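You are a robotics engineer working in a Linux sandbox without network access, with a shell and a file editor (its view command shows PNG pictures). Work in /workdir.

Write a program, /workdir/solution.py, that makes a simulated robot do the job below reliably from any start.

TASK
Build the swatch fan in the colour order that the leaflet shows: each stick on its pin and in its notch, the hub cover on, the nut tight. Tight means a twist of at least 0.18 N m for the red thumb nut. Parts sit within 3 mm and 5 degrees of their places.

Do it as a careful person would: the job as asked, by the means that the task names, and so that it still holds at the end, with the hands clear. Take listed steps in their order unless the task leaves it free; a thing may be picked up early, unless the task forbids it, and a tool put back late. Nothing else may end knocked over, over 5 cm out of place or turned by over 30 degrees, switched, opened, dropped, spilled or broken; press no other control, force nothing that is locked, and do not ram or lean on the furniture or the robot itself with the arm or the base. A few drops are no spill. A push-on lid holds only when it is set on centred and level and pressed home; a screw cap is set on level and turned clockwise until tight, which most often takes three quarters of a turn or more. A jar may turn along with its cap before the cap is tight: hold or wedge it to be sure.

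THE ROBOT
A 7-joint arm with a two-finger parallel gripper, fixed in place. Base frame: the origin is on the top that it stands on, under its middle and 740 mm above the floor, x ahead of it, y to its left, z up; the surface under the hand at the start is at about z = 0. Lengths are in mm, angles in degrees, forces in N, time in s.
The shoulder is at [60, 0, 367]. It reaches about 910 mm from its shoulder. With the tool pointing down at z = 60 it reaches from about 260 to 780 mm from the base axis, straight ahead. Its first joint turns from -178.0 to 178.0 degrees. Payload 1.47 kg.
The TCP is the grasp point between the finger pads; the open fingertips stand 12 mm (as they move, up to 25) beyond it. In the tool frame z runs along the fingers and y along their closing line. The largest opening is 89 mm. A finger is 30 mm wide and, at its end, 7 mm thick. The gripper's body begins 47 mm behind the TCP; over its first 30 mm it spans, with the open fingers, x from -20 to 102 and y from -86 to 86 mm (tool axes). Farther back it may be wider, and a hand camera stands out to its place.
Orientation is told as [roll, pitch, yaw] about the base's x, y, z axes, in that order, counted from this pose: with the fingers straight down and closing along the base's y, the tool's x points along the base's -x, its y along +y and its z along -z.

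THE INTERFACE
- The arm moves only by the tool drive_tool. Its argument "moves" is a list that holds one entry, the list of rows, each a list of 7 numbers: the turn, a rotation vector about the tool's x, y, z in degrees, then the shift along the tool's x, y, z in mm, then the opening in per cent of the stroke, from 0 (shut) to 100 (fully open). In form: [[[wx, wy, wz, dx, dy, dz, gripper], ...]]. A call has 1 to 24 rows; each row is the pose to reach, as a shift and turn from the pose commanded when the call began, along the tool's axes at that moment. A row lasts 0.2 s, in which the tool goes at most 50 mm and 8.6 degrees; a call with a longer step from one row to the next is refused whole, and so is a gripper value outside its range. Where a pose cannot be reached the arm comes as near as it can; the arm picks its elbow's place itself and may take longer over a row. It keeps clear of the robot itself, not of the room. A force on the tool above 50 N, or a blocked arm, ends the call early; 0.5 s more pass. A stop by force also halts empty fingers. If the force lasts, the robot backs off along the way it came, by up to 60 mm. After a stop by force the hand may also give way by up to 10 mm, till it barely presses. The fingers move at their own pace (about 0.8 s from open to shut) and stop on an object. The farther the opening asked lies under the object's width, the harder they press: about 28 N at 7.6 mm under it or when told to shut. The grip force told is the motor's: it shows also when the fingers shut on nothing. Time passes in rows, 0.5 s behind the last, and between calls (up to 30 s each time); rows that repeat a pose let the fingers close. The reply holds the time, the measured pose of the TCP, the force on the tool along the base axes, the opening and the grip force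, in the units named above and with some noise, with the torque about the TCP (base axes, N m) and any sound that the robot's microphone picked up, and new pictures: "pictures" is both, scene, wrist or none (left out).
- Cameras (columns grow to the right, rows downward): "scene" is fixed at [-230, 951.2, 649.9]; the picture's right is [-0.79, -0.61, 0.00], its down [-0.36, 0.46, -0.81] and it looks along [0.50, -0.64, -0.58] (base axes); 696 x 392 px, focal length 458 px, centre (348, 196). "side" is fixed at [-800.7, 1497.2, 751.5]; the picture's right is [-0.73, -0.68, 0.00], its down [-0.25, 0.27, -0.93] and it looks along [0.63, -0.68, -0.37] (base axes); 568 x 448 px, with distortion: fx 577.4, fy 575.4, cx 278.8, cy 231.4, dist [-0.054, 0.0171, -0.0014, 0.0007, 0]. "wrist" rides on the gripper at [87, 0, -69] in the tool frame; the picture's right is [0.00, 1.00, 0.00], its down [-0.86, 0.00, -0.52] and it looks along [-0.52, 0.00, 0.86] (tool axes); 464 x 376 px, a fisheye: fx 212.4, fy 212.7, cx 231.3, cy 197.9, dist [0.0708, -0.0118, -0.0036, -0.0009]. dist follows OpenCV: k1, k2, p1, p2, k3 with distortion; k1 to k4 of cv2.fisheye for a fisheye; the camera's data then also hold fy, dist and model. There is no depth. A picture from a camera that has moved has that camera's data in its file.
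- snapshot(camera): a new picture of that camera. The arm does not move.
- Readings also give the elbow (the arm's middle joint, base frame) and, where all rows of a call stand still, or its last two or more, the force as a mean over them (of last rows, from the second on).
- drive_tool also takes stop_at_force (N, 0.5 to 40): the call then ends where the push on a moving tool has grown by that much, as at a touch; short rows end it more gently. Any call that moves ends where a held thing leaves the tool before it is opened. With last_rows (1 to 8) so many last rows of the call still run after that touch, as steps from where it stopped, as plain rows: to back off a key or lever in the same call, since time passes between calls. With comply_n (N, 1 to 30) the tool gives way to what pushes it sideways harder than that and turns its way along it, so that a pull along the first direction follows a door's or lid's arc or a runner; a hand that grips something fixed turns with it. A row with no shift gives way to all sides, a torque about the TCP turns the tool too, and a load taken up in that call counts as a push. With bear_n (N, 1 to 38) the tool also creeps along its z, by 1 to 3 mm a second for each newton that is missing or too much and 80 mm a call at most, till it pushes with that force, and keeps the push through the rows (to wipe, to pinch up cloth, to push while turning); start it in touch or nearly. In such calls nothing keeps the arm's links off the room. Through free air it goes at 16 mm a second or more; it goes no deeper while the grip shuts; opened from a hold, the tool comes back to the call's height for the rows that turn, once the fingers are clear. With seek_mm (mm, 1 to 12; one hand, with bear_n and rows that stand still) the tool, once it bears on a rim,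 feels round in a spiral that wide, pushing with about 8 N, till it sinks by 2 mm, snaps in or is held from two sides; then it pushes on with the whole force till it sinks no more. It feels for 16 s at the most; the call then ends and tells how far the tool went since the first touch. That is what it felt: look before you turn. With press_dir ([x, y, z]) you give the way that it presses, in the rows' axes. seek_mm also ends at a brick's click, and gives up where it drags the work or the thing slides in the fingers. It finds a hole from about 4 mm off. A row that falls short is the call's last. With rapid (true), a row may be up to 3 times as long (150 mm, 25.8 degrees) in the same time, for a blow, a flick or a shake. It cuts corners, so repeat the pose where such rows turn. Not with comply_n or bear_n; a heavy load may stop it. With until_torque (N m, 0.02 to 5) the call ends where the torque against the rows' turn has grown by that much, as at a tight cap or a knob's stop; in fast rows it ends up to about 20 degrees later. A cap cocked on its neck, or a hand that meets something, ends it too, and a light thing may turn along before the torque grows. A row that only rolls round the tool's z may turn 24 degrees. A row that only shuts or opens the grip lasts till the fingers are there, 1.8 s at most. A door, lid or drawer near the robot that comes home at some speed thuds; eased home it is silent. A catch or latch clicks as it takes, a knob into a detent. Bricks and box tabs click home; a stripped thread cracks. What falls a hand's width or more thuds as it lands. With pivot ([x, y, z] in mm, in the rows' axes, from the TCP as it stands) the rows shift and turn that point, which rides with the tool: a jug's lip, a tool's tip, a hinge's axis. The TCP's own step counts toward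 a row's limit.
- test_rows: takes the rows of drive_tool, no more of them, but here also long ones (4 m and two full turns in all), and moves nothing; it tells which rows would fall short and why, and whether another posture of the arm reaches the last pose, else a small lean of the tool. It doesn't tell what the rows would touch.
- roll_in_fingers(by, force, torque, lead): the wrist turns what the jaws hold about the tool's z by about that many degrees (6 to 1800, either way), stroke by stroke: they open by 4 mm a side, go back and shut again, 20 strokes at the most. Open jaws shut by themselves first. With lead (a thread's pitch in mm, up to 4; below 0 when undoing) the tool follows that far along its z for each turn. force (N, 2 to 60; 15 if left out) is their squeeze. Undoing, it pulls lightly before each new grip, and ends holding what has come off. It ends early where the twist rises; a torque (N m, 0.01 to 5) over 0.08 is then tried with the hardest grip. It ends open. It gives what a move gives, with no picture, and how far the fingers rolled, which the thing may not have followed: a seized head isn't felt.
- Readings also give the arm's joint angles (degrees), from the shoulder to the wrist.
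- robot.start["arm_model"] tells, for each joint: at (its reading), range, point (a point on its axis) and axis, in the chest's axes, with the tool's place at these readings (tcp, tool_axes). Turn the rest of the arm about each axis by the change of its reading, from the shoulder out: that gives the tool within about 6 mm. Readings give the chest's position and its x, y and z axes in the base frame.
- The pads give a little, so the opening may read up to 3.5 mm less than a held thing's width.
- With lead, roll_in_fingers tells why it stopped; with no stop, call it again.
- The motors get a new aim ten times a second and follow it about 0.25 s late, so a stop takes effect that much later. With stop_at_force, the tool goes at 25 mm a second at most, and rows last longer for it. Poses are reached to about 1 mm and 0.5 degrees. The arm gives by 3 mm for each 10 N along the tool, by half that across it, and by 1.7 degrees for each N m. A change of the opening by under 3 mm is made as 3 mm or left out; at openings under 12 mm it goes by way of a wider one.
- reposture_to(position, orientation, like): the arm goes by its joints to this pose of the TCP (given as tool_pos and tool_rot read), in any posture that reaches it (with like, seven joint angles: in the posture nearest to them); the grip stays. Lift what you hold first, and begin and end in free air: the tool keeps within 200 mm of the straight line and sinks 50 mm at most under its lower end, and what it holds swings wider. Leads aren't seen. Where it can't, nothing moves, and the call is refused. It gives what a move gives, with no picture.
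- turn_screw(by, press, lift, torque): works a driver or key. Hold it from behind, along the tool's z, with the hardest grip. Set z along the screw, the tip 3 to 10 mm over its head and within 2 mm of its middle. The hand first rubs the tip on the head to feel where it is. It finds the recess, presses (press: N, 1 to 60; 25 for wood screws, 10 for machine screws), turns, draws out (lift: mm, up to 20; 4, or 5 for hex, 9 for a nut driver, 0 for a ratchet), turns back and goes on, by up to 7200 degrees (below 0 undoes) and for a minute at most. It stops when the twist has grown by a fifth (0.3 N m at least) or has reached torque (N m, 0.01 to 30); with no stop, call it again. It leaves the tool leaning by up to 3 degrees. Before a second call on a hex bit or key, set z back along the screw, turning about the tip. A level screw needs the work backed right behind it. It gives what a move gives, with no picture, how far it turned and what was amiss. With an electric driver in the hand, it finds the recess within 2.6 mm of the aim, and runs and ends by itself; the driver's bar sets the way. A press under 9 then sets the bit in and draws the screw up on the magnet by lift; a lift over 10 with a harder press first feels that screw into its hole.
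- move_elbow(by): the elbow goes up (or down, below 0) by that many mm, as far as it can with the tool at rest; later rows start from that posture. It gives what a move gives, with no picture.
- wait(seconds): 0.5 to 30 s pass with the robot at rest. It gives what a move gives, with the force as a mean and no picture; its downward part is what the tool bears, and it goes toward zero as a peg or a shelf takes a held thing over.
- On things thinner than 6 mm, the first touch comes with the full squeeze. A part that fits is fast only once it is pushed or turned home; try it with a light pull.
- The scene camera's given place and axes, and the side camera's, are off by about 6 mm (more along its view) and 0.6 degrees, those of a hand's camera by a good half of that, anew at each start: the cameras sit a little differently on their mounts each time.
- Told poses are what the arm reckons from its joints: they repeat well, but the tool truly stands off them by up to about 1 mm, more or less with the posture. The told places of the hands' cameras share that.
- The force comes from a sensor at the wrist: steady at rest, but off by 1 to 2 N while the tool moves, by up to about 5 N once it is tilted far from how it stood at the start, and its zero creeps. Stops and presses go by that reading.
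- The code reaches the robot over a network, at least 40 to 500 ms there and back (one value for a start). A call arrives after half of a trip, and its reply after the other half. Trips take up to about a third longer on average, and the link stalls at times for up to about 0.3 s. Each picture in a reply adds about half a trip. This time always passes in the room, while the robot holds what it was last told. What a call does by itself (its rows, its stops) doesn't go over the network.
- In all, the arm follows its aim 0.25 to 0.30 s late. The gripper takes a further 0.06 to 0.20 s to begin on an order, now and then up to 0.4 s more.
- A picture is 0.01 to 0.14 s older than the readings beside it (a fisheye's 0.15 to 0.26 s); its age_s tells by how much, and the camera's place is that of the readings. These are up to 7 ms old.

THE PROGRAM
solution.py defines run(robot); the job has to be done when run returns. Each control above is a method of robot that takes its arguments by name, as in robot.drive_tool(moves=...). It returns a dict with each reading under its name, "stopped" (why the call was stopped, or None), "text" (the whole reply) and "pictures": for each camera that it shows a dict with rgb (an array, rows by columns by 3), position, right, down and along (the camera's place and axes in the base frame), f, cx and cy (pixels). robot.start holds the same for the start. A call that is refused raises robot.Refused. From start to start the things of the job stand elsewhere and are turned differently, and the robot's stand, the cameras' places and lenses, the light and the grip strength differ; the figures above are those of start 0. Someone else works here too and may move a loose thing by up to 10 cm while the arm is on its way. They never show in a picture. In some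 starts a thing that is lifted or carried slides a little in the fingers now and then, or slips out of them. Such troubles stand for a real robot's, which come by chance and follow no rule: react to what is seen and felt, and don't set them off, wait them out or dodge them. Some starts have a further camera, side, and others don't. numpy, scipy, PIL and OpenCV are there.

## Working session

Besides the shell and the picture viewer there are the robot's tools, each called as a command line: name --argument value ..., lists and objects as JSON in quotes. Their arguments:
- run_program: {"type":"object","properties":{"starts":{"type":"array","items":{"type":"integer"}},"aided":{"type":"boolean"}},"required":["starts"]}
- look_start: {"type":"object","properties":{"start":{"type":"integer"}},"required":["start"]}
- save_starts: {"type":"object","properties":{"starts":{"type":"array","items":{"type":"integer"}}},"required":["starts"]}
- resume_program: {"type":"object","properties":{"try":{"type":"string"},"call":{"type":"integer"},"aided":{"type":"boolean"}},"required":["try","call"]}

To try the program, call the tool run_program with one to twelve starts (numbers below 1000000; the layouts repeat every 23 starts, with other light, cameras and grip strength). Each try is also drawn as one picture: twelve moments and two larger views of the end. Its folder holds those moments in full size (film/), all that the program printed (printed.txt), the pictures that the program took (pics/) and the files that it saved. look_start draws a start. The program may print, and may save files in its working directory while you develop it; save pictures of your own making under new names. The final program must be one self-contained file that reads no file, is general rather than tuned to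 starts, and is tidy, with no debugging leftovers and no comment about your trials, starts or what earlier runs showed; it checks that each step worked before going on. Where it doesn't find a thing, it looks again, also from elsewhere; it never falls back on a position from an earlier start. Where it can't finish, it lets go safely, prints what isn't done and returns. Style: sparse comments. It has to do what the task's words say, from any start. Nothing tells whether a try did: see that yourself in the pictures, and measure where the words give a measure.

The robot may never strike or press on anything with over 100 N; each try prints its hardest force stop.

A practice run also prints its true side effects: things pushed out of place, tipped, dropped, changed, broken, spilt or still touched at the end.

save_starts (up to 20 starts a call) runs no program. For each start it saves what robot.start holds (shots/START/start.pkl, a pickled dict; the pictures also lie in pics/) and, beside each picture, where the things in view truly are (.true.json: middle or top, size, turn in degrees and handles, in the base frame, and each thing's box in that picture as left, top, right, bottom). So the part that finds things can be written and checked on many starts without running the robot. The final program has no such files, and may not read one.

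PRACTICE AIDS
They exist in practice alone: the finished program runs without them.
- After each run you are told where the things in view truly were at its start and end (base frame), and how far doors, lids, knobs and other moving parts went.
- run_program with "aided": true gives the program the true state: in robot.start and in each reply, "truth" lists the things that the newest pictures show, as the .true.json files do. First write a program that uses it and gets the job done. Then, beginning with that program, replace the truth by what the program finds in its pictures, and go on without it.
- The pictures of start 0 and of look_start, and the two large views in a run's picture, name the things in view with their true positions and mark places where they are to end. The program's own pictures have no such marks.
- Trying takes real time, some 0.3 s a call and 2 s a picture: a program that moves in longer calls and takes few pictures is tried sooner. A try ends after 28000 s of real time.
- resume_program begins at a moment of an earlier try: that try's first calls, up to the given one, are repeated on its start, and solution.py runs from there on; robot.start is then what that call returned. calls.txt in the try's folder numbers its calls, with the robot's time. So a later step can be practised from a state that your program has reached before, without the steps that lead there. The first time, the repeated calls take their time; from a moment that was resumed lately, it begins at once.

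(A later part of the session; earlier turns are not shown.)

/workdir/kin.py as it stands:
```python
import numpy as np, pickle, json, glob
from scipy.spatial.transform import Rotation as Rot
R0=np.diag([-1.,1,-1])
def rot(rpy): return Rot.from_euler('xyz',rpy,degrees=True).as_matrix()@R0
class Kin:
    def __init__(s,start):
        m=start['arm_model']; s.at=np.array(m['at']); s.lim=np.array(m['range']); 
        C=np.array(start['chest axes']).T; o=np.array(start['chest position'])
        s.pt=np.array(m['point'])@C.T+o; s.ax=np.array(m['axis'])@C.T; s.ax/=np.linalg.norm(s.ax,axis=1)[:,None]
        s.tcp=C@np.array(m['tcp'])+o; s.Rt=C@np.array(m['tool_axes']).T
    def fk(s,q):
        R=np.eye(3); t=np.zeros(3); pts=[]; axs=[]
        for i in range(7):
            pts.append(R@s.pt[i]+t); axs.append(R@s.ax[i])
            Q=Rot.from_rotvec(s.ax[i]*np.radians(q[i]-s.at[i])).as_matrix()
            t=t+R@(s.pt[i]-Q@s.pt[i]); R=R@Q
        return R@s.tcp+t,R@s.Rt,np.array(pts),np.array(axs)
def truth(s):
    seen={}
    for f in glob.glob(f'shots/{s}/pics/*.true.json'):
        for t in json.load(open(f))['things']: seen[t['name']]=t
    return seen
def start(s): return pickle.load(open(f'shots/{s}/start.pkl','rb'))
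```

```bash
cd /workdir && cat src/c_edges.py src/d_arm.py
```

```text
# ---------------------------------------------------------------- measuring things by their edges

BRIGHTER, DARKER, LESS_BLUE, ANY = np.ones(3) / 3 ** 0.5, -np.ones(3) / 3 ** 0.5, -Z, np.zeros(3)
HIDDEN = np.nan


def wall(path, foot, change, place=np.eye(4)):
    """Pieces of a wall's top edge, with the thing to the left of the path.

    Where the wall faces the camera, its foot is the outline instead. `change` is the way that
    the colour goes from the thing outward.
    """
    path = apply(place, path)
    along = np.diff(path, axis=0)
    along /= norm(along, axis=1, keepdims=True)
    return [((a + b) / 2, t, np.cross(t, Z), (a[2] + b[2]) / 2 - foot, change)
            for a, b, t in zip(path, path[1:], along)]


def arc(radius, z, count, first=0.0, last=360.0):
    return radius * heading(np.linspace(first, last, count + 1)) + z * Z


class Outline:
    """A thing's edges, as groups of short pieces."""

    def __init__(self, *groups):
        self.tops, self.along, self.outward, self.depths, self.change = map(np.array, zip(*sum(groups, [])))
        self.groups = np.repeat(np.arange(len(groups)), [len(group) for group in groups])

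    def measure(self, view, camera, place, reach):
        """For each piece in sight: its point, the edge near it (pixel, normal), whether there is one, its group."""
        eye = apply(inv(place), camera[:3, 3])
        facing = ((eye - self.tops) * self.outward).sum(1) > 0
        points = self.tops - np.where(facing, self.depths, 0)[:, None] * Z
        usable = np.flatnonzero(np.isfinite(points[:, 2]))
        uv, ahead, outside = (view.project(apply(place, (points + 0.3 * d)[usable]), camera)
                              for d in (0, self.along, self.outward))
        tangent = (ahead - uv) / (norm(ahead - uv, axis=1, keepdims=True) + 1e-9)
        normal = tangent[:, ::-1] * [-1, 1]
        normal *= np.where(((outside - uv) * normal).sum(1) < 0, -1, 1)[:, None]
        shown = view.shows(uv + 2 * normal) & view.shows(uv - 2 * normal)
        usable, uv, tangent, normal = usable[shown], uv[shown], tangent[shown], normal[shown]
        if not len(usable):
            return points[usable], uv, normal, np.zeros(0, bool), usable
        steps = np.arange(-reach - 2, reach + 2.1, 0.25)
        scan = uv[:, None] + steps[:, None] * normal[:, None]
        profile = sum(pick(view.light, scan + s * tangent[:, None], cv2.INTER_CUBIC) for s in (-1, 0, 1)) / 3
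        slope = 4 * gaussian_filter1d(profile, 2.5, axis=1, order=1)
        change = self.change[usable]
        strength = np.where(change.any(1)[:, None], (slope * change[:, None]).sum(2), 0.6 * norm(slope, axis=2))
        before, peak, after = strength[:, 7:-9], strength[:, 8:-8], strength[:, 9:-7]
        least = 0.02 * norm(profile, axis=2).max(1, keepdims=True) + 1.5
        worth = peak * ((peak > before) & (peak >= after) & (peak > least) & view.shows(scan[:, 8:-8]))
        best = np.arange(len(uv)), (worth * np.exp(-(steps[8:-8] / reach) ** 2)).argmax(1)
        a, b, c = before[best], peak[best], after[best]
        offset = steps[8:-8][best[1]] + 0.25 * np.clip((a - c) / (2 * (a - 2 * b + c) - 1e-9), -1, 1)
        return points[usable], uv + offset[:, None] * normal, normal, worth[best] > 0, self.groups[usable]

    def fit(self, views, place, spread, pivot=0 * Z, reaches=(7, 4, 3, 2, 2), mount=(0,) * 6):
        """The pose that best lays the outline on the pictures, within `spread` of `place`.

        Also gives the share of the outline that was found there, and the camera's shift on its
        mount, if `mount` leaves that free.
        """
        scale = np.r_[spread, mount, np.full(3 * len(views), 0.4 if len(views) > 1 else 0)]
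        free = np.eye(len(scale))[scale > 0]

        def state(x):
            d = (x @ free) * scale
            shift = pose(d[6:9], d[9:12])
            cameras = [pose(e) @ v.pose @ shift for v, e in zip(views, d[12:].reshape(-1, 3))]
            return place @ pose(pivot + d[:3], d[3:6]) @ pose(-pivot), shift, cameras

        def misses(x):
            thing, _, cameras = state(x)
            return np.concatenate([((v.project(apply(thing, p), c) - uv) * n).sum(1)
                                   for v, c, (p, uv, n, _, _) in zip(views, cameras, edges)])

        x = np.zeros(len(free))
        for reach in reaches:
            thing, _, cameras = state(x)
            edges = [self.measure(v, c, thing, reach) for v, c in zip(views, cameras)]
            found = np.concatenate([e[3] for e in edges])
            miss = misses(x)
            slopes = np.array([(misses(x + 0.01 * e) - miss) / 0.01 for e in np.eye(len(x))])
            step = 0 * x
            for tolerance in reach * np.array([1, 0.6, 0.4, 0.25, 0.2, 0.2]):
                weighted = slopes * found * 3 / (1 + ((miss + step @ slopes) / tolerance) ** 2)
                step = -np.linalg.solve(weighted @ slopes.T + np.eye(len(x)), weighted @ miss + x)
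            x = x + step
        thing, shift, _ = state(x)
        agree, groups = found & (abs(misses(x)) < 0.8), np.concatenate([e[4] for e in edges])
        shares = [agree[groups == g].mean() for g in np.flatnonzero(np.bincount(groups) >= 6)]
        return Fit(thing, sum(shares) / max(len(shares), 2), shift)


def stand_outline():
    hub = wall(arc(51.8, HUB_TOP, 48, -20, 200), BASE_TOP, BRIGHTER)
    for first in (212, 290):
        hub += wall(arc(50, HUB_TOP + STICK_THICK, 12, first, first + 38), BASE_TOP, BRIGHTER)
    base, notches = [], []
    for a, b in (((-110, -55.2), (-40, -55.2)), ((40, -55.2), (110, -55.2)),
                 ((124, -44), (124, 0)), ((-124, 0), (-124, -44))):
        base += wall(line((*a, BASE_TOP), (*b, BASE_TOP), 10), HIDDEN, LESS_BLUE)
    for angle in SLOTS:
        place = level((0, 0, 0), angle)
        notches += wall(line((NOTCH_IN, 5, HUB_TOP), (NOTCH_IN, -5, HUB_TOP), 3), BASE_TOP, BRIGHTER, place)
        notches += wall(line((NOTCH_OUT, -4, HUB_TOP), (NOTCH_OUT, 4, HUB_TOP), 2), BASE_TOP, BRIGHTER, place)
        for side in (-1, 1):
            ear = line((113 + 4 * side, 11.1 * side, EAR_TOP), (113 - 4 * side, 11.1 * side, EAR_TOP), 3)
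            notches += wall(ear, BASE_TOP, BRIGHTER, place)
            notches += [(apply(place, (NOTCH_IN, 11.1 * side, z)), Z, side * place[:3, 1], HIDDEN, BRIGHTER)
                        for z in (16, 20, 24)]
    return Outline(hub, base, notches)


def stick_outline():
    top = STICK_THICK
    eye = wall(arc(2.5, top, 12)[::-1], top, DARKER) + wall(line((-6, 3.6, top), (-6, -3.6, top), 4), top, DARKER)
    sides, nail = [], []
    for side in (-1, 1):
        for first, last, half, count in ((-3, 7, 5.3, 5), (17, 68, 5.45, 17)):
            sides += wall(line((first, side * 5.3, top), (last, side * half, top), count)[::-side], top, DARKER)
        xs = np.arange(89.0, 121.1, 2.0)
        nail += wall(np.c_[xs, side * (nail_half(xs) + 0.15), 0 * xs + 1.2][::-side], 1.2, ANY)
    return Outline(eye, sides, nail)


def cover_outline():
    rim = [wall(arc(COVER_RADIUS, 3, 20, first, first + 120), 3, ANY) for first in (60, 180, 300)]
    return Outline(*rim, wall(arc(3.5, COVER_HEIGHT, 10)[::-1], COVER_HEIGHT, DARKER))


def nut_outline():
    return Outline(wall(arc(NUT_RADIUS, NUT_HEIGHT - 0.6, 30), 0.6, ANY),
                   wall(arc(3, NUT_HEIGHT, 10)[::-1], NUT_HEIGHT, DARKER))


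Fit = collections.namedtuple("Fit", "place share shift")
STAND_EDGES = stand_outline()
# ---------------------------------------------------------------- the arm

class Chain:
    """The arm's joints, as robot.start describes them."""

    def __init__(self, start):
        model = start["arm_model"]
        chest, tool = pose(start["chest position"]), pose(model["tcp"])
        chest[:3, :3] = Rotation.from_matrix(np.array(start["chest axes"]).T).as_matrix()
        tool[:3, :3] = Rotation.from_matrix(np.array(model["tool_axes"]).T).as_matrix()
        self.tool, self.zero = chest @ tool, np.array(model["at"])
        self.points, self.axes = apply(chest, model["point"]), model["axis"] @ chest[:3, :3].T
        self.axes /= norm(self.axes, axis=1, keepdims=True)
        low, high = np.array(model["range"]).T
        self.low, self.high = np.maximum(low + 4, EASY_POSTURES[0]), np.minimum(high - 4, EASY_POSTURES[1])
        self.foot = self.points[0] * [1, 1, 0]

    def forward(self, joints):
        """The tool's pose, and how it moves for each joint's turn in radians."""
        m, points, axes = np.eye(4), [], []
        for point, axis, angle in zip(self.points, self.axes, joints - self.zero):
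            points.append(apply(m, point))
            axes.append(m[:3, :3] @ axis)
            step = pose(turn=axis * angle)
            step[:3, 3] = point - step[:3, :3] @ point
            m = m @ step
        tool = m @ self.tool
        return tool, np.vstack([np.cross(axes, tool[:3, 3] - points).T / 300, np.transpose(axes)])

    def solve(self, goal):
        """Joints for this pose with the arm as nearly in an upright plane as it can be, or None."""
        azimuth = self.azimuth(apply(goal, -247 * Z))
        joints = np.array([azimuth, 30, 0, 120, 0, 30, wrap(180 + azimuth - yaw_of(goal @ DOWN))])
        for count in range(40):
            joints = np.clip(joints, self.low, self.high)
            tool, slopes = self.forward(joints)
            error = np.r_[(goal - tool)[:3, 3] / 300, np.radians(turn_of(goal @ inv(tool)))]
            if count > 12 and norm(error) < 1e-3:
                return joints
            stiff = np.array([0, 0, 1e-3, 0, 1e-4, 0, 0]) * (count < 12)
            free = np.ones(7)
            for _ in range(3):
                a = slopes * free
                step = np.linalg.solve(a.T @ a + np.diag(stiff + 1e-5), a.T @ error - stiff * np.radians(joints) * free)
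                free[(joints <= self.low) & (step < 0) | (joints >= self.high) & (step > 0)] = 0
            step = np.degrees(step) * free
            joints = joints + step * min(1, 20 / (abs(step).max() + 1e-9))
        return None

    def azimuth(self, at):
        return bearing(at - self.foot)

    def radius(self, at):
        return norm((at - self.foot)[:2])

    def leans(self, goal, pivot, along=None):
        """The pose tipped more and more about `pivot`, the way that helps the arm reach it."""
        out = heading(self.azimuth(pivot)) * (1 if self.radius(pivot) > 400 else -1)
        if along is not None:
            out = along * np.copysign(1, along @ out)
        return [pose(pivot, lean * np.cross(out, Z)) @ pose(-pivot) @ goal for lean in np.arange(0, 45, 2.5)]

    def nearest(self, goal):
        """The pose with the least lean added that brings it within reach."""
        for tipped in self.leans(goal, goal[:3, 3]):
            if self.solve(tipped) is not None:
                return tipped
        raise Trouble("a place is out of reach")


def hand_hull(opening):
    """Points on the outside of the hand, and of what it may hold when shut, in the tool frame."""
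    half, tip = max(opening, 2 * BOSS_RADIUS) / 2, fingertip(opening)
    fingers = [box((-15, 15), (-y, y), (z,)) for y, z in ((half + 7, tip), (half + 16, tip - 25), (half + 26, tip - 48))]
    return np.vstack(fingers + [
        box((-20, 20, 60, 102), np.linspace(-half - 42, half + 42, 7), (-47, -77)), ring(40, -80),
        box((-70, 0, 70), (-70, 0, 70), (-150, -200, -250)),
        box(() if opening else (-78, -50, 50), (0,), (tip,)).reshape(-1, 3)])


class Arm:
    def __init__(self, robot):
        self.robot, self.chain = robot, Chain(robot.start)
        self.opening = robot.start["width"]
        self.mount = np.eye(4)
        self.leaflet = None
        self.note(robot.start)

    def note(self, reply):
        self.reply, self.tool, self.width = reply, tool_pose(reply), reply["width"]
        self.joints = np.array(reply["joint angles"], float)

    def view(self, picture):
        view = View(picture)
        view.pose = view.told @ self.mount
        return view.without([apply(self.tool, body) for body in hand_bodies(self.width)])

    def look(self):
        self.drive([np.zeros(6)] * 2, pictures="wrist")
        return self.view(self.reply["pictures"]["wrist"])

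    def drive(self, steps, **options):
        rows = [[*map(float, step), min(100.0, self.opening / MM_PER_CENT)] for step in steps]
        self.note(self.robot.drive_tool(moves=[rows], **options))

    def grip(self, opening):
        self.opening = opening
        self.drive([np.zeros(6)] * 3)

    def move(self, goal, pace=30.0, **options):
        """Go straight toward the pose, ending on a short row, which lands best. True if it got there."""
        step = inv(self.tool) @ goal
        turn, shift = turn_of(step), step[:3, 3]
        count = int(min(22, np.ceil(max(norm(shift) / pace, norm(turn) / 6, 1))))
        shares = list(np.arange(1, count + 1) / count)
        if norm(shift) / count > 5:
            shares.insert(-1, 1 - 3 / norm(shift))
        self.drive([share * np.r_[turn, shift] for share in shares], **options)
        distance, angle = apart(self.tool, goal)
        return distance < 2.5 and angle < 2 and not self.reply["stopped"]

    def go(self, goal, **options):
        step = inv(self.tool) @ goal
        way = [self.tool @ pose(share * step[:3, 3], share * turn_of(step)) for share in np.linspace(0.2, 1, 9)]
        if not all(self.is_clear(tool, 6) for tool in way):
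            raise Trouble("there is no room for the hand")
        if not self.move(goal, **options):
            raise Trouble("the hand was held up on its way")

    def rise(self, height):
        """Go straight up to this height, leaning on the way where the reach asks for it."""
        if height - self.tool[2, 3] > 30 and self.tool[2, 3] < CARRY - 10:
            self.move(lifted(self.tool, 20), pace=10)
        if height - self.tool[2, 3] > 3:
            self.move(self.chain.nearest(at_height(self.tool, height)))

    def is_clear(self, tool, margin=30.0, opening=None):
        """Whether the hand keeps off the leaflet, and off the robot's own plate and post."""
        points = apply(tool, hand_hull(self.opening if opening is None else opening))
        hit = ((points > PLATE[0] - margin / 3) & (points < PLATE[1] + margin / 3)).all(1)
        hit |= norm(points[:, :2] - POST, axis=1) < 35 + margin
        if self.leaflet is not None:
            x, y, z = apply(inv(self.leaflet), points).T
            hit |= ((abs(x) < 210 + margin) & (y > z * np.tan(np.radians(LEAFLET_LEAN)) - margin)
                    & (y < 195 + margin) & (z < LEAFLET_TOP + margin))
        return not hit.any()

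    def lowest(self, tool):
        return apply(tool, hand_hull(self.opening))[:, 2].min()

    def route(self, goal):
        """Postures that lead to the pose through free air, over a higher way if need be, or None."""
        end = self.chain.solve(goal)
        floor = min(self.lowest(self.tool) - 12, self.lowest(goal) - 12,
                    LEAFLET_TOP + 15 if self.leaflet is None else CARRY)
        for height in (0, 150, 200, 270, 360):
            stops = [self.joints]
            for m in (self.tool, goal):
                if m[2, 3] < height - 20:
                    stops.append(self.chain.solve(self.chain.nearest(at_height(m, height))))
            stops.append(end)
            ways = np.vstack([np.linspace(a, b, 20)[1:] for a, b in zip(stops, stops[1:])])
            tools = [self.chain.forward(joints)[0] for joints in ways]
            if all(self.lowest(tool) > floor and self.is_clear(tool, min(30, apart(tool, self.tool)[0] / 2))
                   for tool in tools):
                return stops[1:]
        return None

    def reposture(self, joints, goal):
        turn = Rotation.from_matrix((goal @ DOWN)[:3, :3]).as_euler("xyz", degrees=True)
        self.note(self.robot.reposture_to(position=goal[:3, 3].tolist(), orientation=turn.tolist(), like=joints.tolist()))
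        if apart(self.tool, goal)[0] > 8:
            raise Trouble("the arm was held up on its way")

    def travel(self, goal):
        """Go by the joints to a pose in free air; it is leaned into reach and raised clear if need be."""
        goals = (self.chain.nearest(lifted(goal, lift)) for lift in (0, 25, 50, 100, 160, 230))
        goal = next(filter(self.is_clear, goals), None)
        for height in () if goal is None else (0, MIDWAY, 240, HIGH):
            self.rise(height)
            stops = self.route(goal)
            for stop in stops or ():
                parts = int(abs(stop - self.joints)[0] // 70) + 1
                for joints in np.linspace(self.joints, stop, parts + 1)[1:]:
                    self.reposture(joints, self.chain.forward(joints)[0])
            if stops:
                return
        raise Trouble("there is no free way for the hand")
```

```bash
cd /workdir && cat src/e_job.py
```

```text
# ---------------------------------------------------------------- the parts

class Part:
    """A loose thing: how it looks, how it is held, and where it was last seen."""
    place = home = seat = colour = None
    slack = 2.5
    play = (3.0, 0.7, 2.5, 1.5, 4.0, 0.7)

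    def spot(self, view, near, span):
        """Its pose, if the picture shows it beyond doubt."""
        best = Fit(None, 0.68, None)
        for z in self.levels:
            for score, place in self.pattern.search(view, z, near, span)[:3]:
                if score < self.least_score or norm((place - view.pose)[:3, 3]) > 370:
                    continue
                if self.colour and colour_of(view, place) != self.colour:
                    continue
                fit = self.edges.fit([view], place, self.spread, self.hold)
                best = fit if fit.share > best.share else best
            if best.share > 0.88:
                break
        return best.place


class Stick(Part):
    edges, bodies = stick_outline(), staticmethod(stick_bodies)
    hold, tips, width, release = np.array([43.0, 0, 2]), -5.5, 11.0, 17.0
    levels, least_score, spread = (RAIL_TOP, 2.0, HUB_TOP + 2), 0.7, (3, 3, 3, 1.5, 3, 3)
    slack = 1.9

    def __init__(self, colour):
        self.name, self.colour, self.pattern = f"{colour} stick", colour, stick_pattern(colour)


class Cover(Part):
    name, pattern, edges, bodies = "hub cover", cover_pattern(), cover_outline(), staticmethod(cover_bodies)
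    hold, tips, width, release = 10 * Z, 5.5, 2 * BOSS_RADIUS, 40.0
    levels, least_score, spread = (TRAY_FLOOR, HUB_TOP + STICK_THICK), 0.4, (4, 4, 4, 2, 2, 0)
    seat = level((HUB_TOP + STICK_THICK) * Z, -90)


class Nut(Part):
    name, pattern, edges, bodies = "thumb nut", nut_pattern(), nut_outline(), staticmethod(nut_bodies)
    hold, tips, width, release = 8 * Z, 3.0, 2 * NUT_RADIUS, 35.0
    levels, least_score, spread = (TRAY_FLOOR, BASE_TOP, STUD_TOP - LEAD_IN), 0.55, (3, 3, 4, 1, 1, 0)
    seat, slack = pose((STUD_TOP - LEAD_IN) * Z), 3.0


def likeliest(hits, alike):
    """The places of these (score, place) hits, those that most others bear out first, none twice."""
    support = [sum(score for score, other in hits if alike(place, other)) for _, place in hits]
    ranked = []
    for i in np.lexsort(([-score for score, _ in hits], np.negative(support))):
        if not any(alike(hits[i][1], other) for _, other in ranked):
            ranked.append((support[i], hits[i][1]))
    return ranked


def same_place(a, b):
    return norm((a - b)[:2, 3]) < 45 and abs(wrap(yaw_of(a) - yaw_of(b))) < 15


def same_rack(a, b):
    along, across, _ = abs((inv(a) @ b)[:3, 3])
    return along < 25 and across < 150 and abs(wrap(yaw_of(a) - yaw_of(b))) < 12


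# ---------------------------------------------------------------- the job

class Job:
    def __init__(self, robot):
        self.robot, self.arm = robot, Arm(robot)
        self.azimuth, self.radius = self.arm.chain.azimuth, self.arm.chain.radius
        self.cover, self.nut = Cover(), Nut()
        self.parts = [*map(Stick, COLOURS), self.cover, self.nut]
        self.stand, self.trays = None, []
        self.in_hand = self.held = None
        self.seated, self.tight, self.failures = [], False, collections.Counter()
        self.views = [self.arm.view(p) if name == "wrist" else View(p) for name, p in robot.start["pictures"].items()]

    # ---- looking

    def look(self):
        view = self.arm.look()
        return view if self.arm.leaflet is None else view.without(leaflet_bodies(self.arm.leaflet))

    def look_from(self, at, height, yaw):
        self.arm.travel(hand_at((at[0], at[1], height), yaw))
        return self.look()

    def glance_round(self):
        """New pictures from the fixed cameras."""
        for name in self.robot.start["pictures"]:
            if name != "wrist":
                self.views.append(View(self.robot.snapshot(camera=name)["pictures"][name]))

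    def far_and_wide(self, pattern, confirm):
        """Find a big thing from high up: where the pictures hint at it, then all round."""
        arm, tried = self.arm, []
        facing = self.azimuth(arm.tool[:3, 3])
        for azimuth in sorted(range(-120, 101, 44), key=lambda azimuth: abs(azimuth - facing)):
            hits = [(score - 0.5, place) for view in self.views for score, place in pattern.search(view)[:2] if score > 0.55]
            for _, place in likeliest(hits, same_place)[:2]:
                if self.radius(place[:3, 3]) < 780 and not any(same_place(place, old) for old in tried):
                    tried.append(place)
                    found = confirm(place)
                    if found is not None:
                        return found
            self.glance_round()
            self.views.append(self.look_from(arm.chain.foot + 380 * heading(azimuth), HIGH, azimuth + 25))
        return None

    def spot_stand(self, view, near, span=160):
        """The stand's pose in this picture, or None."""
        spread = (3, 3, 1.5, 0.2, 0.2, 2) if self.stand is not None else (5, 5, 6, 0.6, 0.6, 3)

        def fit_at(place):
            built = [body for part in self.seated for body in part.bodies(place @ part.seat)]
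            return STAND_EDGES.fit([view.without(built)], level((*place[:2, 3], 0), yaw_of(place)), spread)

        best = fit_at(near)
        if best.share < 0.7:
            pattern = COVERED_STAND if self.cover in self.seated else STAND
            for _, place in pattern.search(view, 0, near[:3, 3], span)[:4]:
                for turn in (0, 18, -18):
                    best = max(best, fit_at(place @ level(0 * Z, turn)), key=lambda fit: fit.share)
        return fit_at(best.place).place if best.share > 0.55 else None

    def find_stand(self):
        def confirm(place):
            at = place[:3, 3]
            self.views.append(self.look_from(at, HIGH, self.azimuth(at) + 300))
            return self.spot_stand(self.views[-1], place, 250)

        stand = self.far_and_wide(COVERED_STAND if self.cover in self.seated else STAND, confirm)
        if stand is None:
            raise Trouble("the stand was not found")
        return stand

    def read_leaflet(self):
        """The colour order, once two pictures agree on it."""
        arm, readings = self.arm, []

        def look_at(leaflet, spot):
            try:
                arm.travel(leaflet @ hand_at(spot, 90))
            except (Trouble, self.robot.Refused):
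                return None
            view = arm.look()
            for score, place in LEAFLET.search(view, 0, apply(leaflet, LEAFLET.eye), 150)[:1]:
                if score > 0.8:
                    arm.leaflet = place
                    readings.append(read_order(view, place))
                    return place
            return None

        if self.far_and_wide(LEAFLET, lambda place: look_at(place, (110, 20, HIGH))) is None:
            raise Trouble("the leaflet was not found")
        for spot in ((134, 10, 200), (134, 15, 160), (95, 10, 180), (170, 10, 180), (134, 40, 240), (134, -20, 130)):
            look_at(arm.leaflet, spot)
            if readings[-1] and readings.count(readings[-1]) > 1:
                return readings[-1]
        raise Trouble("the leaflet could not be read")

    def calibrate(self, stand):
        """Measure how the hand's camera sits, from pictures of the stand taken round it."""
        arm = self.arm
        for _ in range(3):
            at, views = stand[:3, 3], []
            for height, turn in ((130, 60), (130, 180), (130, 300), (260, 300), (260, 120)):
                views.append(self.look_from(at, height, self.azimuth(at) + turn))
            places = [self.spot_stand(view, stand) for view in views]
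            places = [place for place in places if place is not None]
            stand = places[-1] if places else self.find_stand()
            fit = STAND_EDGES.fit(views, level((*stand[:2, 3], 0), yaw_of(stand)), (10, 10, 0.7, 0.15, 0.15, 5),
                                  reaches=(12, 9, 6, 4, 3, 2, 2), mount=(4, 4, 4, 0.5, 0.5, 0.5))
            if len(places) > 3 and all(apart(p, stand)[0] < 22 for p in places) and fit.share > 0.65:
                arm.mount, self.stand = fit.shift, fit.place
                self.views += views
                for view in self.views:
                    view.pose = view.told @ fit.shift if view.fisheye else view.told
                return
        raise Trouble("the stand could not be measured")

    def take_stock(self, view, parts):
        for part in parts:
            if part.place is None:
                part.place = part.spot(view, apply(view.pose, 170 * Z), 300)

    def hunches(self, parts):
        """Where several pictures hint at these parts."""
        leaflet = leaflet_bodies(self.arm.leaflet)
        views, sticks, others = [view.without(leaflet) for view in self.views[-10:]], [], []
        for part, view in itertools.product(parts, views):
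            for score, place in part.pattern.search(view, part.levels[0], count=8)[:2]:
                if part.colour and score > 0.68 and colour_of(view, place) == part.colour:
                    sticks.append((score, place))
                elif not part.colour and score > 0.7:
                    others.append((score, place))
        ranked = likeliest(sticks, same_rack)[:4] + likeliest(others, same_place)[:4]
        return [place for support, place in sorted(ranked, key=lambda hunch: -hunch[0])
                if support > 1.3 and self.radius(place[:3, 3]) < 850]

    def search_at(self, at, yaw, parts):
        try:
            self.views.append(self.look_from(at, MIDWAY, yaw))
        except (Trouble, self.robot.Refused):
            return
        self.take_stock(self.views[-1], parts)

    def search(self, parts, last=None):
        """Look for these parts: by hunch, then over all the places where work goes on."""
        def missing():
            return [part for part in parts if part.place is None]

        for sweep in range(2):
            for place in self.hunches(missing()):
                if missing():
                    self.search_at(apply(place, 70 * X), yaw_of(place) + 180 * sweep, missing())
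            hub = self.stand[:3, 3]
            spots = [hub] + [m[:3, 3] for m in self.trays] + [(m[:3, 3] + hub) / 2 for m in self.trays]
            spots += list(apply(self.stand, ring(170, 0, 4)))
            for at in ([] if last is None else [last[:3, 3]]) + spots:
                if missing():
                    self.search_at(at, self.azimuth(at) + 180 - 140 * sweep, missing())
            if not missing():
                return
            self.glance_round()
        raise Trouble("not found: " + ", ".join(part.name for part in missing()))

    def survey(self):
        """Find everything, and give the sticks their seats in the leaflet's order."""
        self.arm.rise(HIGH)
        stand = self.find_stand()
        for turn in (180, 60):
            self.views.append(self.look_from(stand[:3, 3], HIGH, self.azimuth(stand[:3, 3]) + turn))
        order = self.read_leaflet()
        sticks = self.parts[:-2] = sorted(self.parts[:-2], key=lambda stick: order.index(stick.colour))
        for k, stick in enumerate(sticks):
            stick.seat = slot(k)
        self.calibrate(stand)
        self.search(sticks)
        for stick in sticks:
            rack = [other.place for other in sticks if same_rack(stick.place, other.place)]
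            middle = np.mean([place[:3, 3] for place in rack], 0)
            if len(rack) == 5 and norm(middle - stick.place[:3, 3]) < 10:
                self.trays.append(level((*middle[:2], 0), yaw_of(stick.place)) @ pose(13 * X))
        for view in self.views[:-6:-1]:
            self.take_stock(view, [self.cover, self.nut])

    # ---- picking

    def obstacles(self):
        """Points on what stands low on the table and could be in the fingers' way."""
        points = [apply(self.stand, np.vstack([arc(125, 0, 80, 0, 180), line((-125, -56, 0), (125, -56, 0), 50)]))]
        for tray in self.trays:
            points.append(apply(tray, np.vstack([frame(TRAY_LONG - 4, TRAY_WIDE - 4, 0, 60), line((-4, -82, 0), (-4, 82, 0), 40)])))
        return np.vstack(points)

    def grip_pose(self, part, yaw, shift):
        """The tool's pose for taking the part, leaning no more than it must; None if there is none."""
        arm, hold = self.arm, apply(part.place, part.hold)
        tip = fingertip(part.width)
        upright = hand_at(hold + shift * heading(yaw) + (part.tips - part.hold[2] + tip) * Z, yaw)
        for grip in arm.chain.leans(upright, hold, None if part.colour else heading(yaw)):
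            dip = apply(upright, tip * Z)[2] - apply(grip, box((-15, 15), (0,), (tip,)))[:, 2].min()
            grip = lifted(grip, max(0, dip - 1.5))
            poses = grip, lifted(grip, 25)
            if all(arm.is_clear(m, 20, part.release) for m in poses) and all(arm.chain.solve(m) is not None for m in poses):
                return grip
        return None

    def grips(self, part):
        """Ways to take the part, as (yaw, shift along the fingers' width), the best first."""
        if part.colour:
            return [(yaw_of(part.place), 0.0)]
        at, ways = part.place[:3, 3], []
        for turn in range(-180, 180, 15):
            yaw = self.azimuth(at) + turn + (20 if self.radius(at) > 480 else 180)
            merits = []
            for shift in (0, -4, 4, -8, 8):
                x, y, _ = abs(apply(inv(level(at, yaw) @ pose(shift * X)), self.obstacles())).T
                room = np.maximum(x - 15, y - part.release / 2 - 7).min()
                merits.append((30 * min(room, 3.5) - 3 * abs(shift) - abs(turn) / 6, yaw, shift))
            ways.append(max(merits))
        usable = []
        for merit, yaw, shift in sorted(ways, reverse=True):
            grip = self.grip_pose(part, yaw, shift) if len(usable) < 6 else None
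            if grip is not None:
                usable.append((merit - tilt_of(grip @ DOWN), yaw, shift))
        if not usable:
            raise Trouble(f"the {part.name} is out of reach")
        return [(yaw, shift) for _, yaw, shift in sorted(usable, reverse=True)]

    def close_in(self, part, choice):
        """Bring the camera over the part and see it there. Gives the picture and the way to grip."""
        for _ in range(4):
            if part.place is None:
                self.search([part])
            was, ways = part.place, self.grips(part)
            yaw, shift = ways[choice % len(ways)]
            hold = apply(was, part.hold)
            over = hold + 57 * heading(yaw)
            if self.radius(over) > 240 and self.arm.is_clear(hand_at(over + 25 * Z, yaw), opening=part.release):
                view = self.look_from(over, max(OVER, hold[2] + 65), yaw)
            else:
                view = self.look_from(hold, CARRY + 20, yaw)
            part.place = part.spot(view, apply(was, part.pattern.eye), 150)
            if part.place is None:
                self.search([part], was)
            elif norm((part.place - was)[:2, 3]) < 12 and abs(wrap(yaw_of(part.place) - yaw_of(was))) < 10:
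                return view, yaw, shift
        raise Trouble(f"the {part.name} did not stay where it was seen")

    def pick(self, part, choice):
        arm = self.arm
        first, yaw, shift = self.close_in(part, choice)
        on_stand = part.colour and part.place[2, 3] > HUB_TOP - 3
        arm.opening = part.release + (8 if part.colour and not on_stand else 0)
        grip = self.grip_pose(part, yaw, shift)
        if grip is None:
            raise Trouble(f"the {part.name} is out of reach")
        arm.go(lifted(grip, 24))
        fit = part.edges.fit([first, arm.look()], part.place, part.spread, part.hold)
        if fit.share < 0.62:
            raise Trouble(f"the {part.name} is not where it was")
        was, part.place = (level(apply(m, part.hold), yaw_of(m) if part.colour else 0) for m in (part.place, fit.place))
        grip, part.place = part.place @ inv(was) @ grip, fit.place
        if not arm.move(grip, pace=2.5, stop_at_force=3):
            arm.move(lifted(arm.tool, 1.2))
            if arm.tool[2, 3] - grip[2, 3] > (8 if part.colour else 4):
                raise Trouble(f"the fingers met something beside the {part.name}")
        arm.grip(0)
        if abs(arm.width - part.width + 0.5) > 3.5:
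            raise Trouble(f"the fingers missed the {part.name}")
        if not part.colour:
            part.place = part.place @ level(0 * Z, yaw - yaw_of(part.place))
        part.home = part.place if part.home is None else part.home
        self.in_hand, self.held = part, inv(arm.tool) @ part.place
        self.held[1, 3] -= apply(self.held, part.hold)[1]
        arm.rise(max(CARRY, arm.tool[2, 3] + 40))

    # ---- carrying and placing

    def holding(self, part):
        return self.held is not None and abs(self.arm.width - part.width + 0.5) < 4.5 and self.arm.opening == 0

    def size_up(self, part):
        """Measure the held part and the stand in one picture. Gives how far either had shifted."""
        arm, view = self.arm, self.look()
        if not self.holding(part):
            raise Trouble(f"the {part.name} has left the fingers")
        was = arm.tool @ self.held
        best = part.edges.fit([view], was, part.play, part.hold)
        if best.share < 0.8:
            for along, down in itertools.product((0, -4, 4, -8, 8, -13, 13), (0, -5)):
                fit = part.edges.fit([view], was @ pose((along, 0, down)), part.play, part.hold)
                best = fit if fit.share > best.share + 0.05 else best
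        now = best.place if best.share > 0.55 else was
        self.held = inv(arm.tool) @ now
        stand = self.spot_stand(view.without(part.bodies(now)), self.stand)
        if stand is None:
            return np.inf
        shifted, self.stand = max(apart(now, was)[0], *apart(stand, self.stand)), stand
        return shifted

    def aim(self, seat):
        """The tool's pose that brings the held part level onto this seat of the stand."""
        return self.stand @ seat @ inv(self.held)

    def bring_over(self, part, seat, gap):
        """Carry the held part to just above its seat, and make sure of both there."""
        arm = self.arm
        for attempt in range(4):
            over = self.aim(seat)
            over[:3, 3] = self.stand[:3, 3] + max(CARRY + 60 * attempt, over[2, 3] + gap + 15) * Z
            arm.travel(over)
            if self.size_up(part) < 25:
                for _ in range(3):
                    arm.go(lifted(self.aim(seat), gap))
                    shifted = self.size_up(part)
                    if shifted < 3:
                        return
                    if shifted > 25:
                        break
                arm.rise(CARRY)
        raise Trouble("the stand is not to be seen")

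    def lower(self, place, start, force=3):
        """Feel the held part down to this pose from `start` above it. Gives the height at which it stopped."""
        arm, goal = self.arm, place @ inv(self.held)
        arm.go(lifted(goal, start))
        arm.move(lifted(goal, -3), pace=1.6, stop_at_force=force)
        return arm.tool[2, 3] - goal[2, 3]

    def slip_on(self, part, seat):
        """Bring the part's hole over the stud and down it, feeling round if it lands on the stud's end."""
        arm, entered = self.arm, at_height(seat, STUD_TOP - LEAD_IN)
        self.bring_over(part, entered, LEAD_IN + 7)
        if self.lower(self.stand @ entered, LEAD_IN + 4) > LEAD_IN / 2:
            arm.drive([np.zeros(6)] * 2, bear_n=6, seek_mm=4, press_dir=(-arm.tool[2, :3]).tolist())
            depth = (self.stand @ entered)[2, 3] - (arm.tool @ self.held)[2, 3]
            if depth < -LEAD_IN / 2:
                raise Trouble(f"the {part.name} missed the stud")
            self.held = inv(arm.tool) @ lifted(self.stand @ entered, -depth)

    def let_go(self, part):
        arm = self.arm
        part.place, self.held = arm.tool @ self.held, None
        arm.grip(part.release)
        arm.move(arm.tool @ pose(-30 * Z), pace=10)

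    def put_back(self, part):
        """Set the held part down where it was first taken from."""
        self.arm.travel(at_height(part.home @ inv(self.held), CARRY))
        self.lower(part.home, 15)
        self.let_go(part)
        self.arm.rise(CARRY)

    def put_stick(self, stick):
        self.bring_over(stick, stick.seat, 12)
        if self.lower(self.stand @ stick.seat, 8) > 3 and self.failures[stick] % 3 < 2:
            raise Trouble(f"the {stick.name} would not go down")

    def put_cover(self):
        self.slip_on(self.cover, self.cover.seat)
        self.lower(self.stand @ self.cover.seat, 8, force=5)

    def put_nut(self):
        facing = self.azimuth(self.stand[:3, 3]) + 180 - yaw_of(self.stand)
        self.slip_on(self.nut, level(0 * Z, facing))

    def install(self, part):
        if self.held is None:
            self.pick(part, self.failures[part])
        if part.colour:
            self.put_stick(part)
        elif part is self.cover:
            self.put_cover()
        else:
            self.put_nut()
        self.let_go(part)
        view = self.look()
        if not (self.find_in(view, part) and self.sits(part, view)) and not self.seen_seated(part):
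            raise Trouble(f"the {part.name} is not in its seat")
        self.seated.append(part)
        self.arm.rise(CARRY)

    def take_off_cover(self):
        self.cover.place = self.stand @ self.cover.seat
        self.seated.remove(self.cover)
        self.pick(self.cover, 0)
        self.put_back(self.cover)

    # ---- the nut

    def twist_holds(self):
        """Grip the nut and turn it slowly. True if it stands the twist that counts as tight."""
        arm = self.arm
        back = -60 if arm.joints[6] > 0 else 0
        arm.drive([np.r_[share * back * Z, 0, 0, 0] for share in np.linspace(0.2, 1, 5)])
        arm.grip(0)
        if abs(arm.width - self.nut.width) > 3:
            arm.grip(self.nut.release)
            raise Trouble("the fingers missed the nut")
        arm.drive([np.r_[turn * Z, 0, 0, 0] for turn in np.linspace(1, 30, 24)], until_torque=TWIST)
        holds = arm.reply["stopped"] and abs(arm.reply["moment"][2]) > TIGHT
        arm.grip(self.nut.release)
        return holds

    def tighten(self):
        """Run the nut down its thread with an upright hand and pull it tight."""
        arm, nut = self.arm, self.nut
        yaw = self.azimuth(self.stand[:3, 3]) + 270
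        arm.opening = nut.release
        for height in (CARRY, STUD_TOP + 42):
            view = self.look_from(self.stand[:3, 3], height, yaw) if height == CARRY else self.look()
            if not self.find_in(view, nut):
                raise Trouble("the stand is not to be seen")
            arm.go(hand_at(apply(self.stand, (STUD_TOP + 42) * Z), yaw))
        if not arm.move(hand_at(apply(self.stand, (BOSS_TOP + 7 + fingertip(nut.width)) * Z), yaw), pace=3, stop_at_force=3):
            raise Trouble("the fingers met something beside the nut")
        for _ in range(6):
            arm.note(self.robot.roll_in_fingers(by=1080, lead=PITCH / 2, torque=TWIST))
            arm.opening = arm.width
            if arm.reply["stopped"] and self.twist_holds():
                break
        else:
            raise Trouble("the nut does not get tight")
        arm.rise(CARRY)
        nut.seat = pose(BOSS_TOP * Z)
        if not self.seen_seated(nut):
            nut.seat = Nut.seat
            raise Trouble("the nut has stuck above the cover")
        self.tight = True

    # ---- checking

    def find_in(self, view, part=None):
        """Take the stand's pose from this picture, in which the part may be on its seat."""
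        stand = self.spot_stand(view.without(part.bodies(self.stand @ part.seat) if part else []), self.stand)
        self.stand = self.stand if stand is None else stand
        return stand is not None

    def sits(self, part, view):
        """Whether the picture shows the part in its seat."""
        others = [other for other in self.seated if other is not part and (part.colour or other is self.nut)]
        view = view.without([body for other in others for body in other.bodies(self.stand @ other.seat)])
        fit = part.edges.fit([view], self.stand @ part.seat, part.spread, part.hold)
        off = inv(self.stand @ part.seat) @ fit.place
        return fit.share > 0.6 and norm(off[:2, 3]) < part.slack and abs(off[2, 3]) < 2.6 and norm(turn_of(off)) < 3.5

    def seen_seated(self, part):
        """Look at the part's seat from close by, and from a second side if need be."""
        for turn in (0, 70):
            seat = self.stand @ part.seat
            yaw = turn + (yaw_of(seat) if part.colour else self.azimuth(seat[:3, 3]) + 150)
            at = apply(seat, part.hold)
            view = self.look_from(at + 20 * heading(yaw), at[2] + 55, yaw)
            if self.find_in(view, part) and self.sits(part, view):
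                return True
        return False

    def inspect(self):
        """Look over all that is built, and strike off what has left its seat."""
        view = self.look_from(apply(self.stand, -20 * Y), CARRY + 15, yaw_of(self.stand) - 90)
        if not self.find_in(view):
            self.stand = self.find_stand()
        for part in list(self.seated):
            if not self.sits(part, view) and not self.seen_seated(part):
                self.seated.remove(part)
                part.place = self.stand @ part.seat

    # ---- the whole

    def next_part(self):
        return next((part for part in self.parts if part not in self.seated), None)

    def step(self, part):
        if part is None:
            self.tighten()
        elif part is not self.nut and self.nut in self.seated:
            raise Trouble(f"the {part.name} is out of place under the nut")
        elif part.colour and self.cover in self.seated:
            self.take_off_cover()
        else:
            self.install(part)
        if self.next_part() in (self.cover, self.nut) or self.tight:
            self.inspect()

    def recover(self, part):
        """Get clear after a step that failed. The part is kept if it is still held well."""
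        arm = self.arm
        if self.held is None or not self.holding(part):
            self.held = None
            if arm.opening < part.release:
                arm.grip(part.release)
        arm.rise(CARRY)
        if self.held is None and self.seated:
            self.inspect()
        elif self.held is not None and self.failures[part] % 4 == 0:
            self.put_back(part)

    def build(self):
        self.survey()
        while self.next_part() or not self.tight:
            part = self.next_part()
            try:
                self.step(part)
            except (Trouble, self.robot.Refused):
                self.failures[part] += 1
                if self.failures[part] > 7:
                    raise
                with contextlib.suppress(Trouble, self.robot.Refused):
                    self.recover(part or self.nut)

    def leave(self):
        """Set down what is still held and take the hand away."""
        if self.held is not None:
            try:
                self.put_back(self.in_hand)
            except (Trouble, self.robot.Refused):
                self.arm.move(at_height(self.arm.tool, 20), pace=5, stop_at_force=3)
                self.let_go(self.in_hand)
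        self.arm.rise(MIDWAY + 60)

    def not_done(self):
        missing = [f"the {part.name} is not in place" for part in self.parts if part not in self.seated]
        return missing + ([] if self.tight else ["the nut is not tight"])


def run(robot):
    job = Job(robot)
    try:
        job.build()
        print("The fan is built and the nut is tight.")
    except (Trouble, robot.Refused) as trouble:
        print(f"Stopped because {trouble}. Not done: {'; '.join(job.not_done())}.")
    with contextlib.suppress(Trouble, robot.Refused):
        job.leave()
```

```bash
cd /workdir && cat tail.py resume.py x1.py dev.py; ls runs; nproc; free -g
```

```text
# ---- development tracing
import pickle as _pk, time as _tm, os as _os, sys as _sys
_LOG=[]; _F=[None]; _J=[None]
def _six(m): return None if m is None else np.round(np.r_[m[:3,3],turn_of(m)],1).tolist()
def _say(*a):
    if _F[0] is None: _F[0]=open('trace.txt','w')
    j=_J[0]; print('%6.1f c%d p%d'%(j.arm.reply['t'] if j else 0,_N[0],len(_LOG)-1),*a,file=_F[0],flush=True)
_N=[0]
def _wrap(cls,name,show):
    f=getattr(cls,name)
    def g(self,*a,**k):
        try: r=f(self,*a,**k)
        except Exception as e:
            if not getattr(e,'_seen',0): e._seen=1; _say('!!',name,type(e).__name__,str(e)[:300],_six(_J[0].arm.tool@DOWN),_J[0].arm.joints.tolist(),[_six(x@DOWN) for x in a if isinstance(x,np.ndarray) and x.shape==(4,4)]); print('!! t=%s %s: %s'%(_J[0].arm.reply['t'],name,str(e)[:110]))
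            raise
        s=show(self,r,*a,**k)
        if s is not None: _say(name,s)
        return r
    setattr(cls,name,g)
def _look(arm,v):
    j=_J[0]; _LOG.append((_sys._getframe(3).f_code.co_name,{k:x for k,x in arm.reply.items()},arm.mount,j.stand,j.held))
    with open('log.pkl','ab') as f: _pk.dump(_LOG[-1],f)
    _LOG[-1]=None
_last=[None]
def _fit(o,r,views,place,*a,**k):
    _last[0]=r
    if o is STAND_EDGES: _last.append(r.share)
    if _sys._getframe(2).f_code.co_name in ('pick','size_up','sits','calibrate') and r.share>0.45: return '%s %.2f %s'%(_sys._getframe(2).f_code.co_name,r.share,_six(inv(place)@r.place))+(' mount %s'%_six(r.shift) if 'mount' in k else '')
def _note(arm,r,reply):
    _N[0]+=1
    if not _J[0]: return None
    extra=[l for l in reply['text'].split('\n') if l and not l.startswith(('t:','tool_','contact_f','mean f','moment','width','grasp_f','joint','elbow','chest','stopped','truth','pictures'))]
    st=(reply.get('stopped') or '').replace('the force on the tool changed by as much as was asked','touch').split('; the commanded')[0]
    if extra or (st and 'touch' not in st): return 'STOP %s F=%s M=%s %s'%(st[:200],reply['contact_force'],reply['moment'],' | '.join(extra)[:300])
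_wrap(Arm,'look',_look); _wrap(Outline,'fit',_fit); _wrap(Arm,'note',_note)
_wrap(Arm,'move',lambda a,r,g,**k: None if r or _sys._getframe(2).f_code.co_name=='lower' else 'SHORT %s %s'%(_six(inv(g)@a.tool),np.round(a.joints).tolist()))
_wrap(Arm,'grip',lambda a,r,o:'%s -> %s F=%s'%(o,a.width,a.reply['contact_force']))
_wrap(Arm,'travel',lambda a,r,g:'%s lean %.0f %s'%(np.round(a.tool[:3,3]).tolist(),tilt_of(a.tool@DOWN),np.round(a.joints).astype(int).tolist()))
_wrap(Part,'spot',lambda p,r,*a: None if r is None and _sys._getframe(2).f_code.co_name=='take_stock' else '%s %s'%(p.name,_six(r)))
_wrap(Job,'spot_stand',lambda j,r,*a:'%s %.2f'%(_six(r),_last[-1]))
_wrap(Job,'hunches',lambda j,r,*a:[_six(x) for x in r])
_wrap(Job,'read_leaflet',lambda j,r:'%s %s'%(r,_six(j.arm.leaflet)))
_wrap(Job,'lower',lambda j,r,*a,**k:'%.1f F=%s'%(r,j.arm.reply['contact_force']))
_wrap(Job,'sits',lambda j,r,p,*a:'%s %s'%(p.name,r))
def _snap(j,name):
    st={k:v for k,v in j.__dict__.items() if k in('stand','trays','held','tight')}
    st.update(parts=[(p.name,p.place,p.home,p.seat) for p in j.parts],seated=[p.name for p in j.seated],mount=j.arm.mount,leaflet=j.arm.leaflet,opening=j.arm.opening,start={k:v for k,v in j.robot.start.items() if k!='pictures'})
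    _pk.dump(st,open('state_%s.pkl'%name.replace(' ','_'),'wb')); return '===== '+name
_wrap(Job,'twist_holds',lambda j,r:'%s'%r)
_wrap(Job,'inspect',lambda j,r:'%d seated'%len(j.seated))
_wrap(Job,'tighten',lambda j,r:_snap(j,'tight'))
_wrap(Job,'step',lambda j,r,p:None)
_wrap(Job,'recover',lambda j,r,p:'done')
_wrap(Job,'put_back',lambda j,r,p:'done')
_wrap(Job,'pick',lambda j,r,p,c:'%s held %s'%(p.name,_six(DOWN@j.held)))
_wrap(Job,'install',lambda j,r,p,*a:_snap(j,p.name))
_wrap(Job,'survey',lambda j,r:_snap(j,'survey'))
_init=Job.__init__
def _new(self,robot):
    _init(self,robot); _J[0]=self
Job.__init__=_new
def _restore(robot,path):
    st=_pk.load(open(path,'rb'))
    robot.start['arm_model']=st['start']['arm_model']
    robot.start['pictures']={k:robot.snapshot(camera=k)['pictures'][k] for k in ('scene',)}
    j=Job(robot); by={p.name:p for p in j.parts}
    j.stand,j.trays,j.held=st['stand'],st['trays'],st['held']
    if 'places' in st:
        for p,m in zip(j.parts,st['places']): p.place=m
        for i,s in st['seats'].items(): j.parts[i].seat=s; j.seated.append(j.parts[i])
    else:
        j.parts=[by[n] for n,*_ in st['parts']]; j.seated=[by[n] for n in st['seated']]
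        for n,a,b,c in st['parts']: by[n].place,by[n].home,by[n].seat=a,b,c
    j.arm.mount,j.arm.leaflet,j.arm.opening=st['mount'],st['leaflet'],st['opening']
    j.survey=lambda:None
    return j
def _tr(j,name):
    for t in j.arm.reply.get('truth') or []:
        if name in t['name']: return t['centre'],t.get('yaw'),t.get('tilt')
def run(robot):
    j=_restore(robot,'/workdir/runs/011_start16/state_black_stick.pkl'); arm=j.arm
    bo=j.bring_over
    def off(part,seat,gap):
        bo(part,seat,gap); j.held=pose((2.2,1.6,0))@j.held
    j.bring_over=off
    j.inspect(); j.build(); 
    arm.travel(hand_at(apply(j.stand,100*Z),j.azimuth(j.stand[:3,3])+200)); arm.move(hand_at(apply(j.stand,72*Z),j.azimuth(j.stand[:3,3])+200),pace=3,stop_at_force=3)
    arm.grip(0)
    for k in range(14):
        arm.drive([[0,0,2,0,0,0],[0,0,4,0,0,0],[0,0,4,0,0,0],[0,0,4,0,0,0]]); _say(arm.reply['tool_rot'],arm.reply['moment'],arm.reply['stopped'])
    arm.look(); _say(_tr(j,'nut'),_tr(j,'stand'))
    arm.grip(35);j.leave()
import sys,time,pickle,json,glob,os
GAMMA=float(os.environ.get('GAMMA',2.2))
exec(''.join(open('/workdir/src/'+f).read() for f in ('a_geom.py','b_view.py','c_edges.py','d_arm.py')))
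from kin import start,truth
import vis
np.set_printoptions(precision=2,suppress=True,linewidth=170)
def tp(T,name):
    t=T.get(name)
    if t is None: return None
    m=level([*t['centre'][:2],0],t['yaw'])
    if 'stand' in name: return m@pose([0,-34.5,0])
    if 'leaflet' in name: return m@pose([0,-97.2,0])
    if 'stick' in name: return m@pose([-57,0,0])
    if 'tray' in name: return m@pose(turn=90*Z)
    return m
CAM=np.eye(4); CAM[:3,:3]=Rotation.from_matrix(np.array([[0,1,0],[-.857,0,-.515],[-.515,0,.857]]).T).as_matrix(); CAM[:3,3]=(87,0,-69)
def lv(f,width=88.8,mount=np.eye(4)):
    v=View(vis.load(f[:-4] if f.endswith('.png') else f))
    if v.fisheye:
        v.pose=v.told@mount; v.tool=v.told@inv(CAM)
        v=v.without([apply(v.tool,b) for b in hand_bodies(width)])
    return v
def six(m): return np.r_[m[:3,3],turn_of(m)]
def overlay(v,items,scale=3,crop=None,mask=True):
    im=v.rgb.copy()
    if mask: im[v.mask==0]=im[v.mask==0]*0.7+np.array([0,0,60])
    im=cv2.resize(im.clip(0,255).astype(np.uint8),None,fx=scale,fy=scale,interpolation=cv2.INTER_CUBIC)
    P=lambda uv:tuple(int(round(((c+.5)*scale-.5)*8)) for c in uv)
    for o,place in items:
        p,uv,n,ok,_=o.measure(v,v.pose,place,2)
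        for a,b,k in zip(v.project(apply(place,p)),uv,ok):
            if k: cv2.line(im,P(a),P(b),(255,0,255),1,cv2.LINE_AA,3)
            cv2.circle(im,P(a),9,(0,255,0) if k else (255,0,0),-1,cv2.LINE_AA,3)
    if crop is not None:
        c,w,h=crop; u,vv=(v.project(np.array(c,float))*scale).astype(int); w*=scale;h*=scale
        im=np.pad(im,((h,h),(w,w),(0,0)))[max(0,vv+h-h//2):vv+h+h//2,max(0,u+w-w//2):u+w+w//2]
    return im
def sheet(ims,cols,name='/workdir/m0.png'):
    h=max(i.shape[0] for i in ims); w=max(i.shape[1] for i in ims)
    W=np.zeros((h*((len(ims)+cols-1)//cols),w*cols,3),np.uint8)
    for k,i in enumerate(ims): W[k//cols*h:k//cols*h+i.shape[0],k%cols*w:k%cols*w+i.shape[1]]=i
    cv2.imwrite(name,W[...,::-1])
def logviews(run):
    out=[]
    for tag,r,mount in pickle.load(open(glob.glob(f'/workdir/runs/{run}_*')[0]+'/log.pkl','rb')):
        v=View(r['pictures']['wrist']); v.pose=v.told@mount; v.tool=tool_pose(r); v.width=r['width']; v.tag=tag
        v=v.without([apply(v.tool,b) for b in hand_bodies(r['width'])]); v.truth={t['name']:t for t in r.get('truth') or []}
        out.append(v)
    return out

STICKS={c:stick_pattern(c) for c in COLOURS}; COVER=cover_pattern(); NUT=nut_pattern()
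STICK_EDGES=stick_outline(); COVER_EDGES=cover_outline(); NUT_EDGES=nut_outline()
def mk(st,k):
    v=View(st['pictures'][k])
    if k=='wrist': v=v.without([apply(tool_pose(st),b) for b in hand_bodies(st['width'])])
    return v
def log(run):
    d=glob.glob(f'/workdir/runs/{run}_*')[0]; out=[]
    with open(d+'/log.pkl','rb') as f:
        while True:
            try: tag,r,mount,stand,held=pickle.load(f)
            except EOFError: break
            v=View(r['pictures']['wrist']); v.pose=v.told@mount; v.tool=tool_pose(r); v.width=r['width']; v.tag=tag
            v=v.without([apply(v.tool,b) for b in hand_bodies(r['width'])]); v.truth={t['name']:t for t in r.get('truth') or []}
            v.stand,v.held,v.reply=stand,held,r
            out.append(v)
    return out
003_start3
004_start0
005_start10
006_start0
007_start0
008_start15
009_start21
010_start16
011_start16
012_start16
013_start16
014_start16
015_start16
016_start16
017_start16
018_start16
019_start16
2
               total        used        free      shared  buff/cache   available
Mem:               3           0           3           0           0           3
Swap:              0           0           0
```

```bash
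cd /workdir && ls runs/019_start16; grep -n -i -E "roll|until_torque|twist|tight" runs/019_start16/trace.txt | cut -c1-420 | tail -30
```

```text
calls.txt
film
film.png
log.pkl
pics
printed.txt
solution.py
state_hub_cover.pkl
state_thumb_nut.pkl
state_tight.pkl
trace.txt
127: 615.9 c71 p23 note STOP  F=[0.2, 0.4, -0.4] M=[-0.06, 0.03, 0.01] fingers rolled: 1080.0 | strokes: 7
128: 678.8 c72 p23 note STOP  F=[-0.1, -0.2, -0.4] M=[0.03, -0.01, 0.01] fingers rolled: 990.0 | strokes: 7
129: 702.4 c73 p23 note STOP the twist at the wrist rose to the torque asked for F=[0.0, -0.5, -0.9] M=[0.06, 0.0, 0.0] fingers rolled: 85.0 | strokes: 3
133: 709.2 c77 p23 twist_holds True
142: 718.5 c83 p25 tighten ===== tight
```

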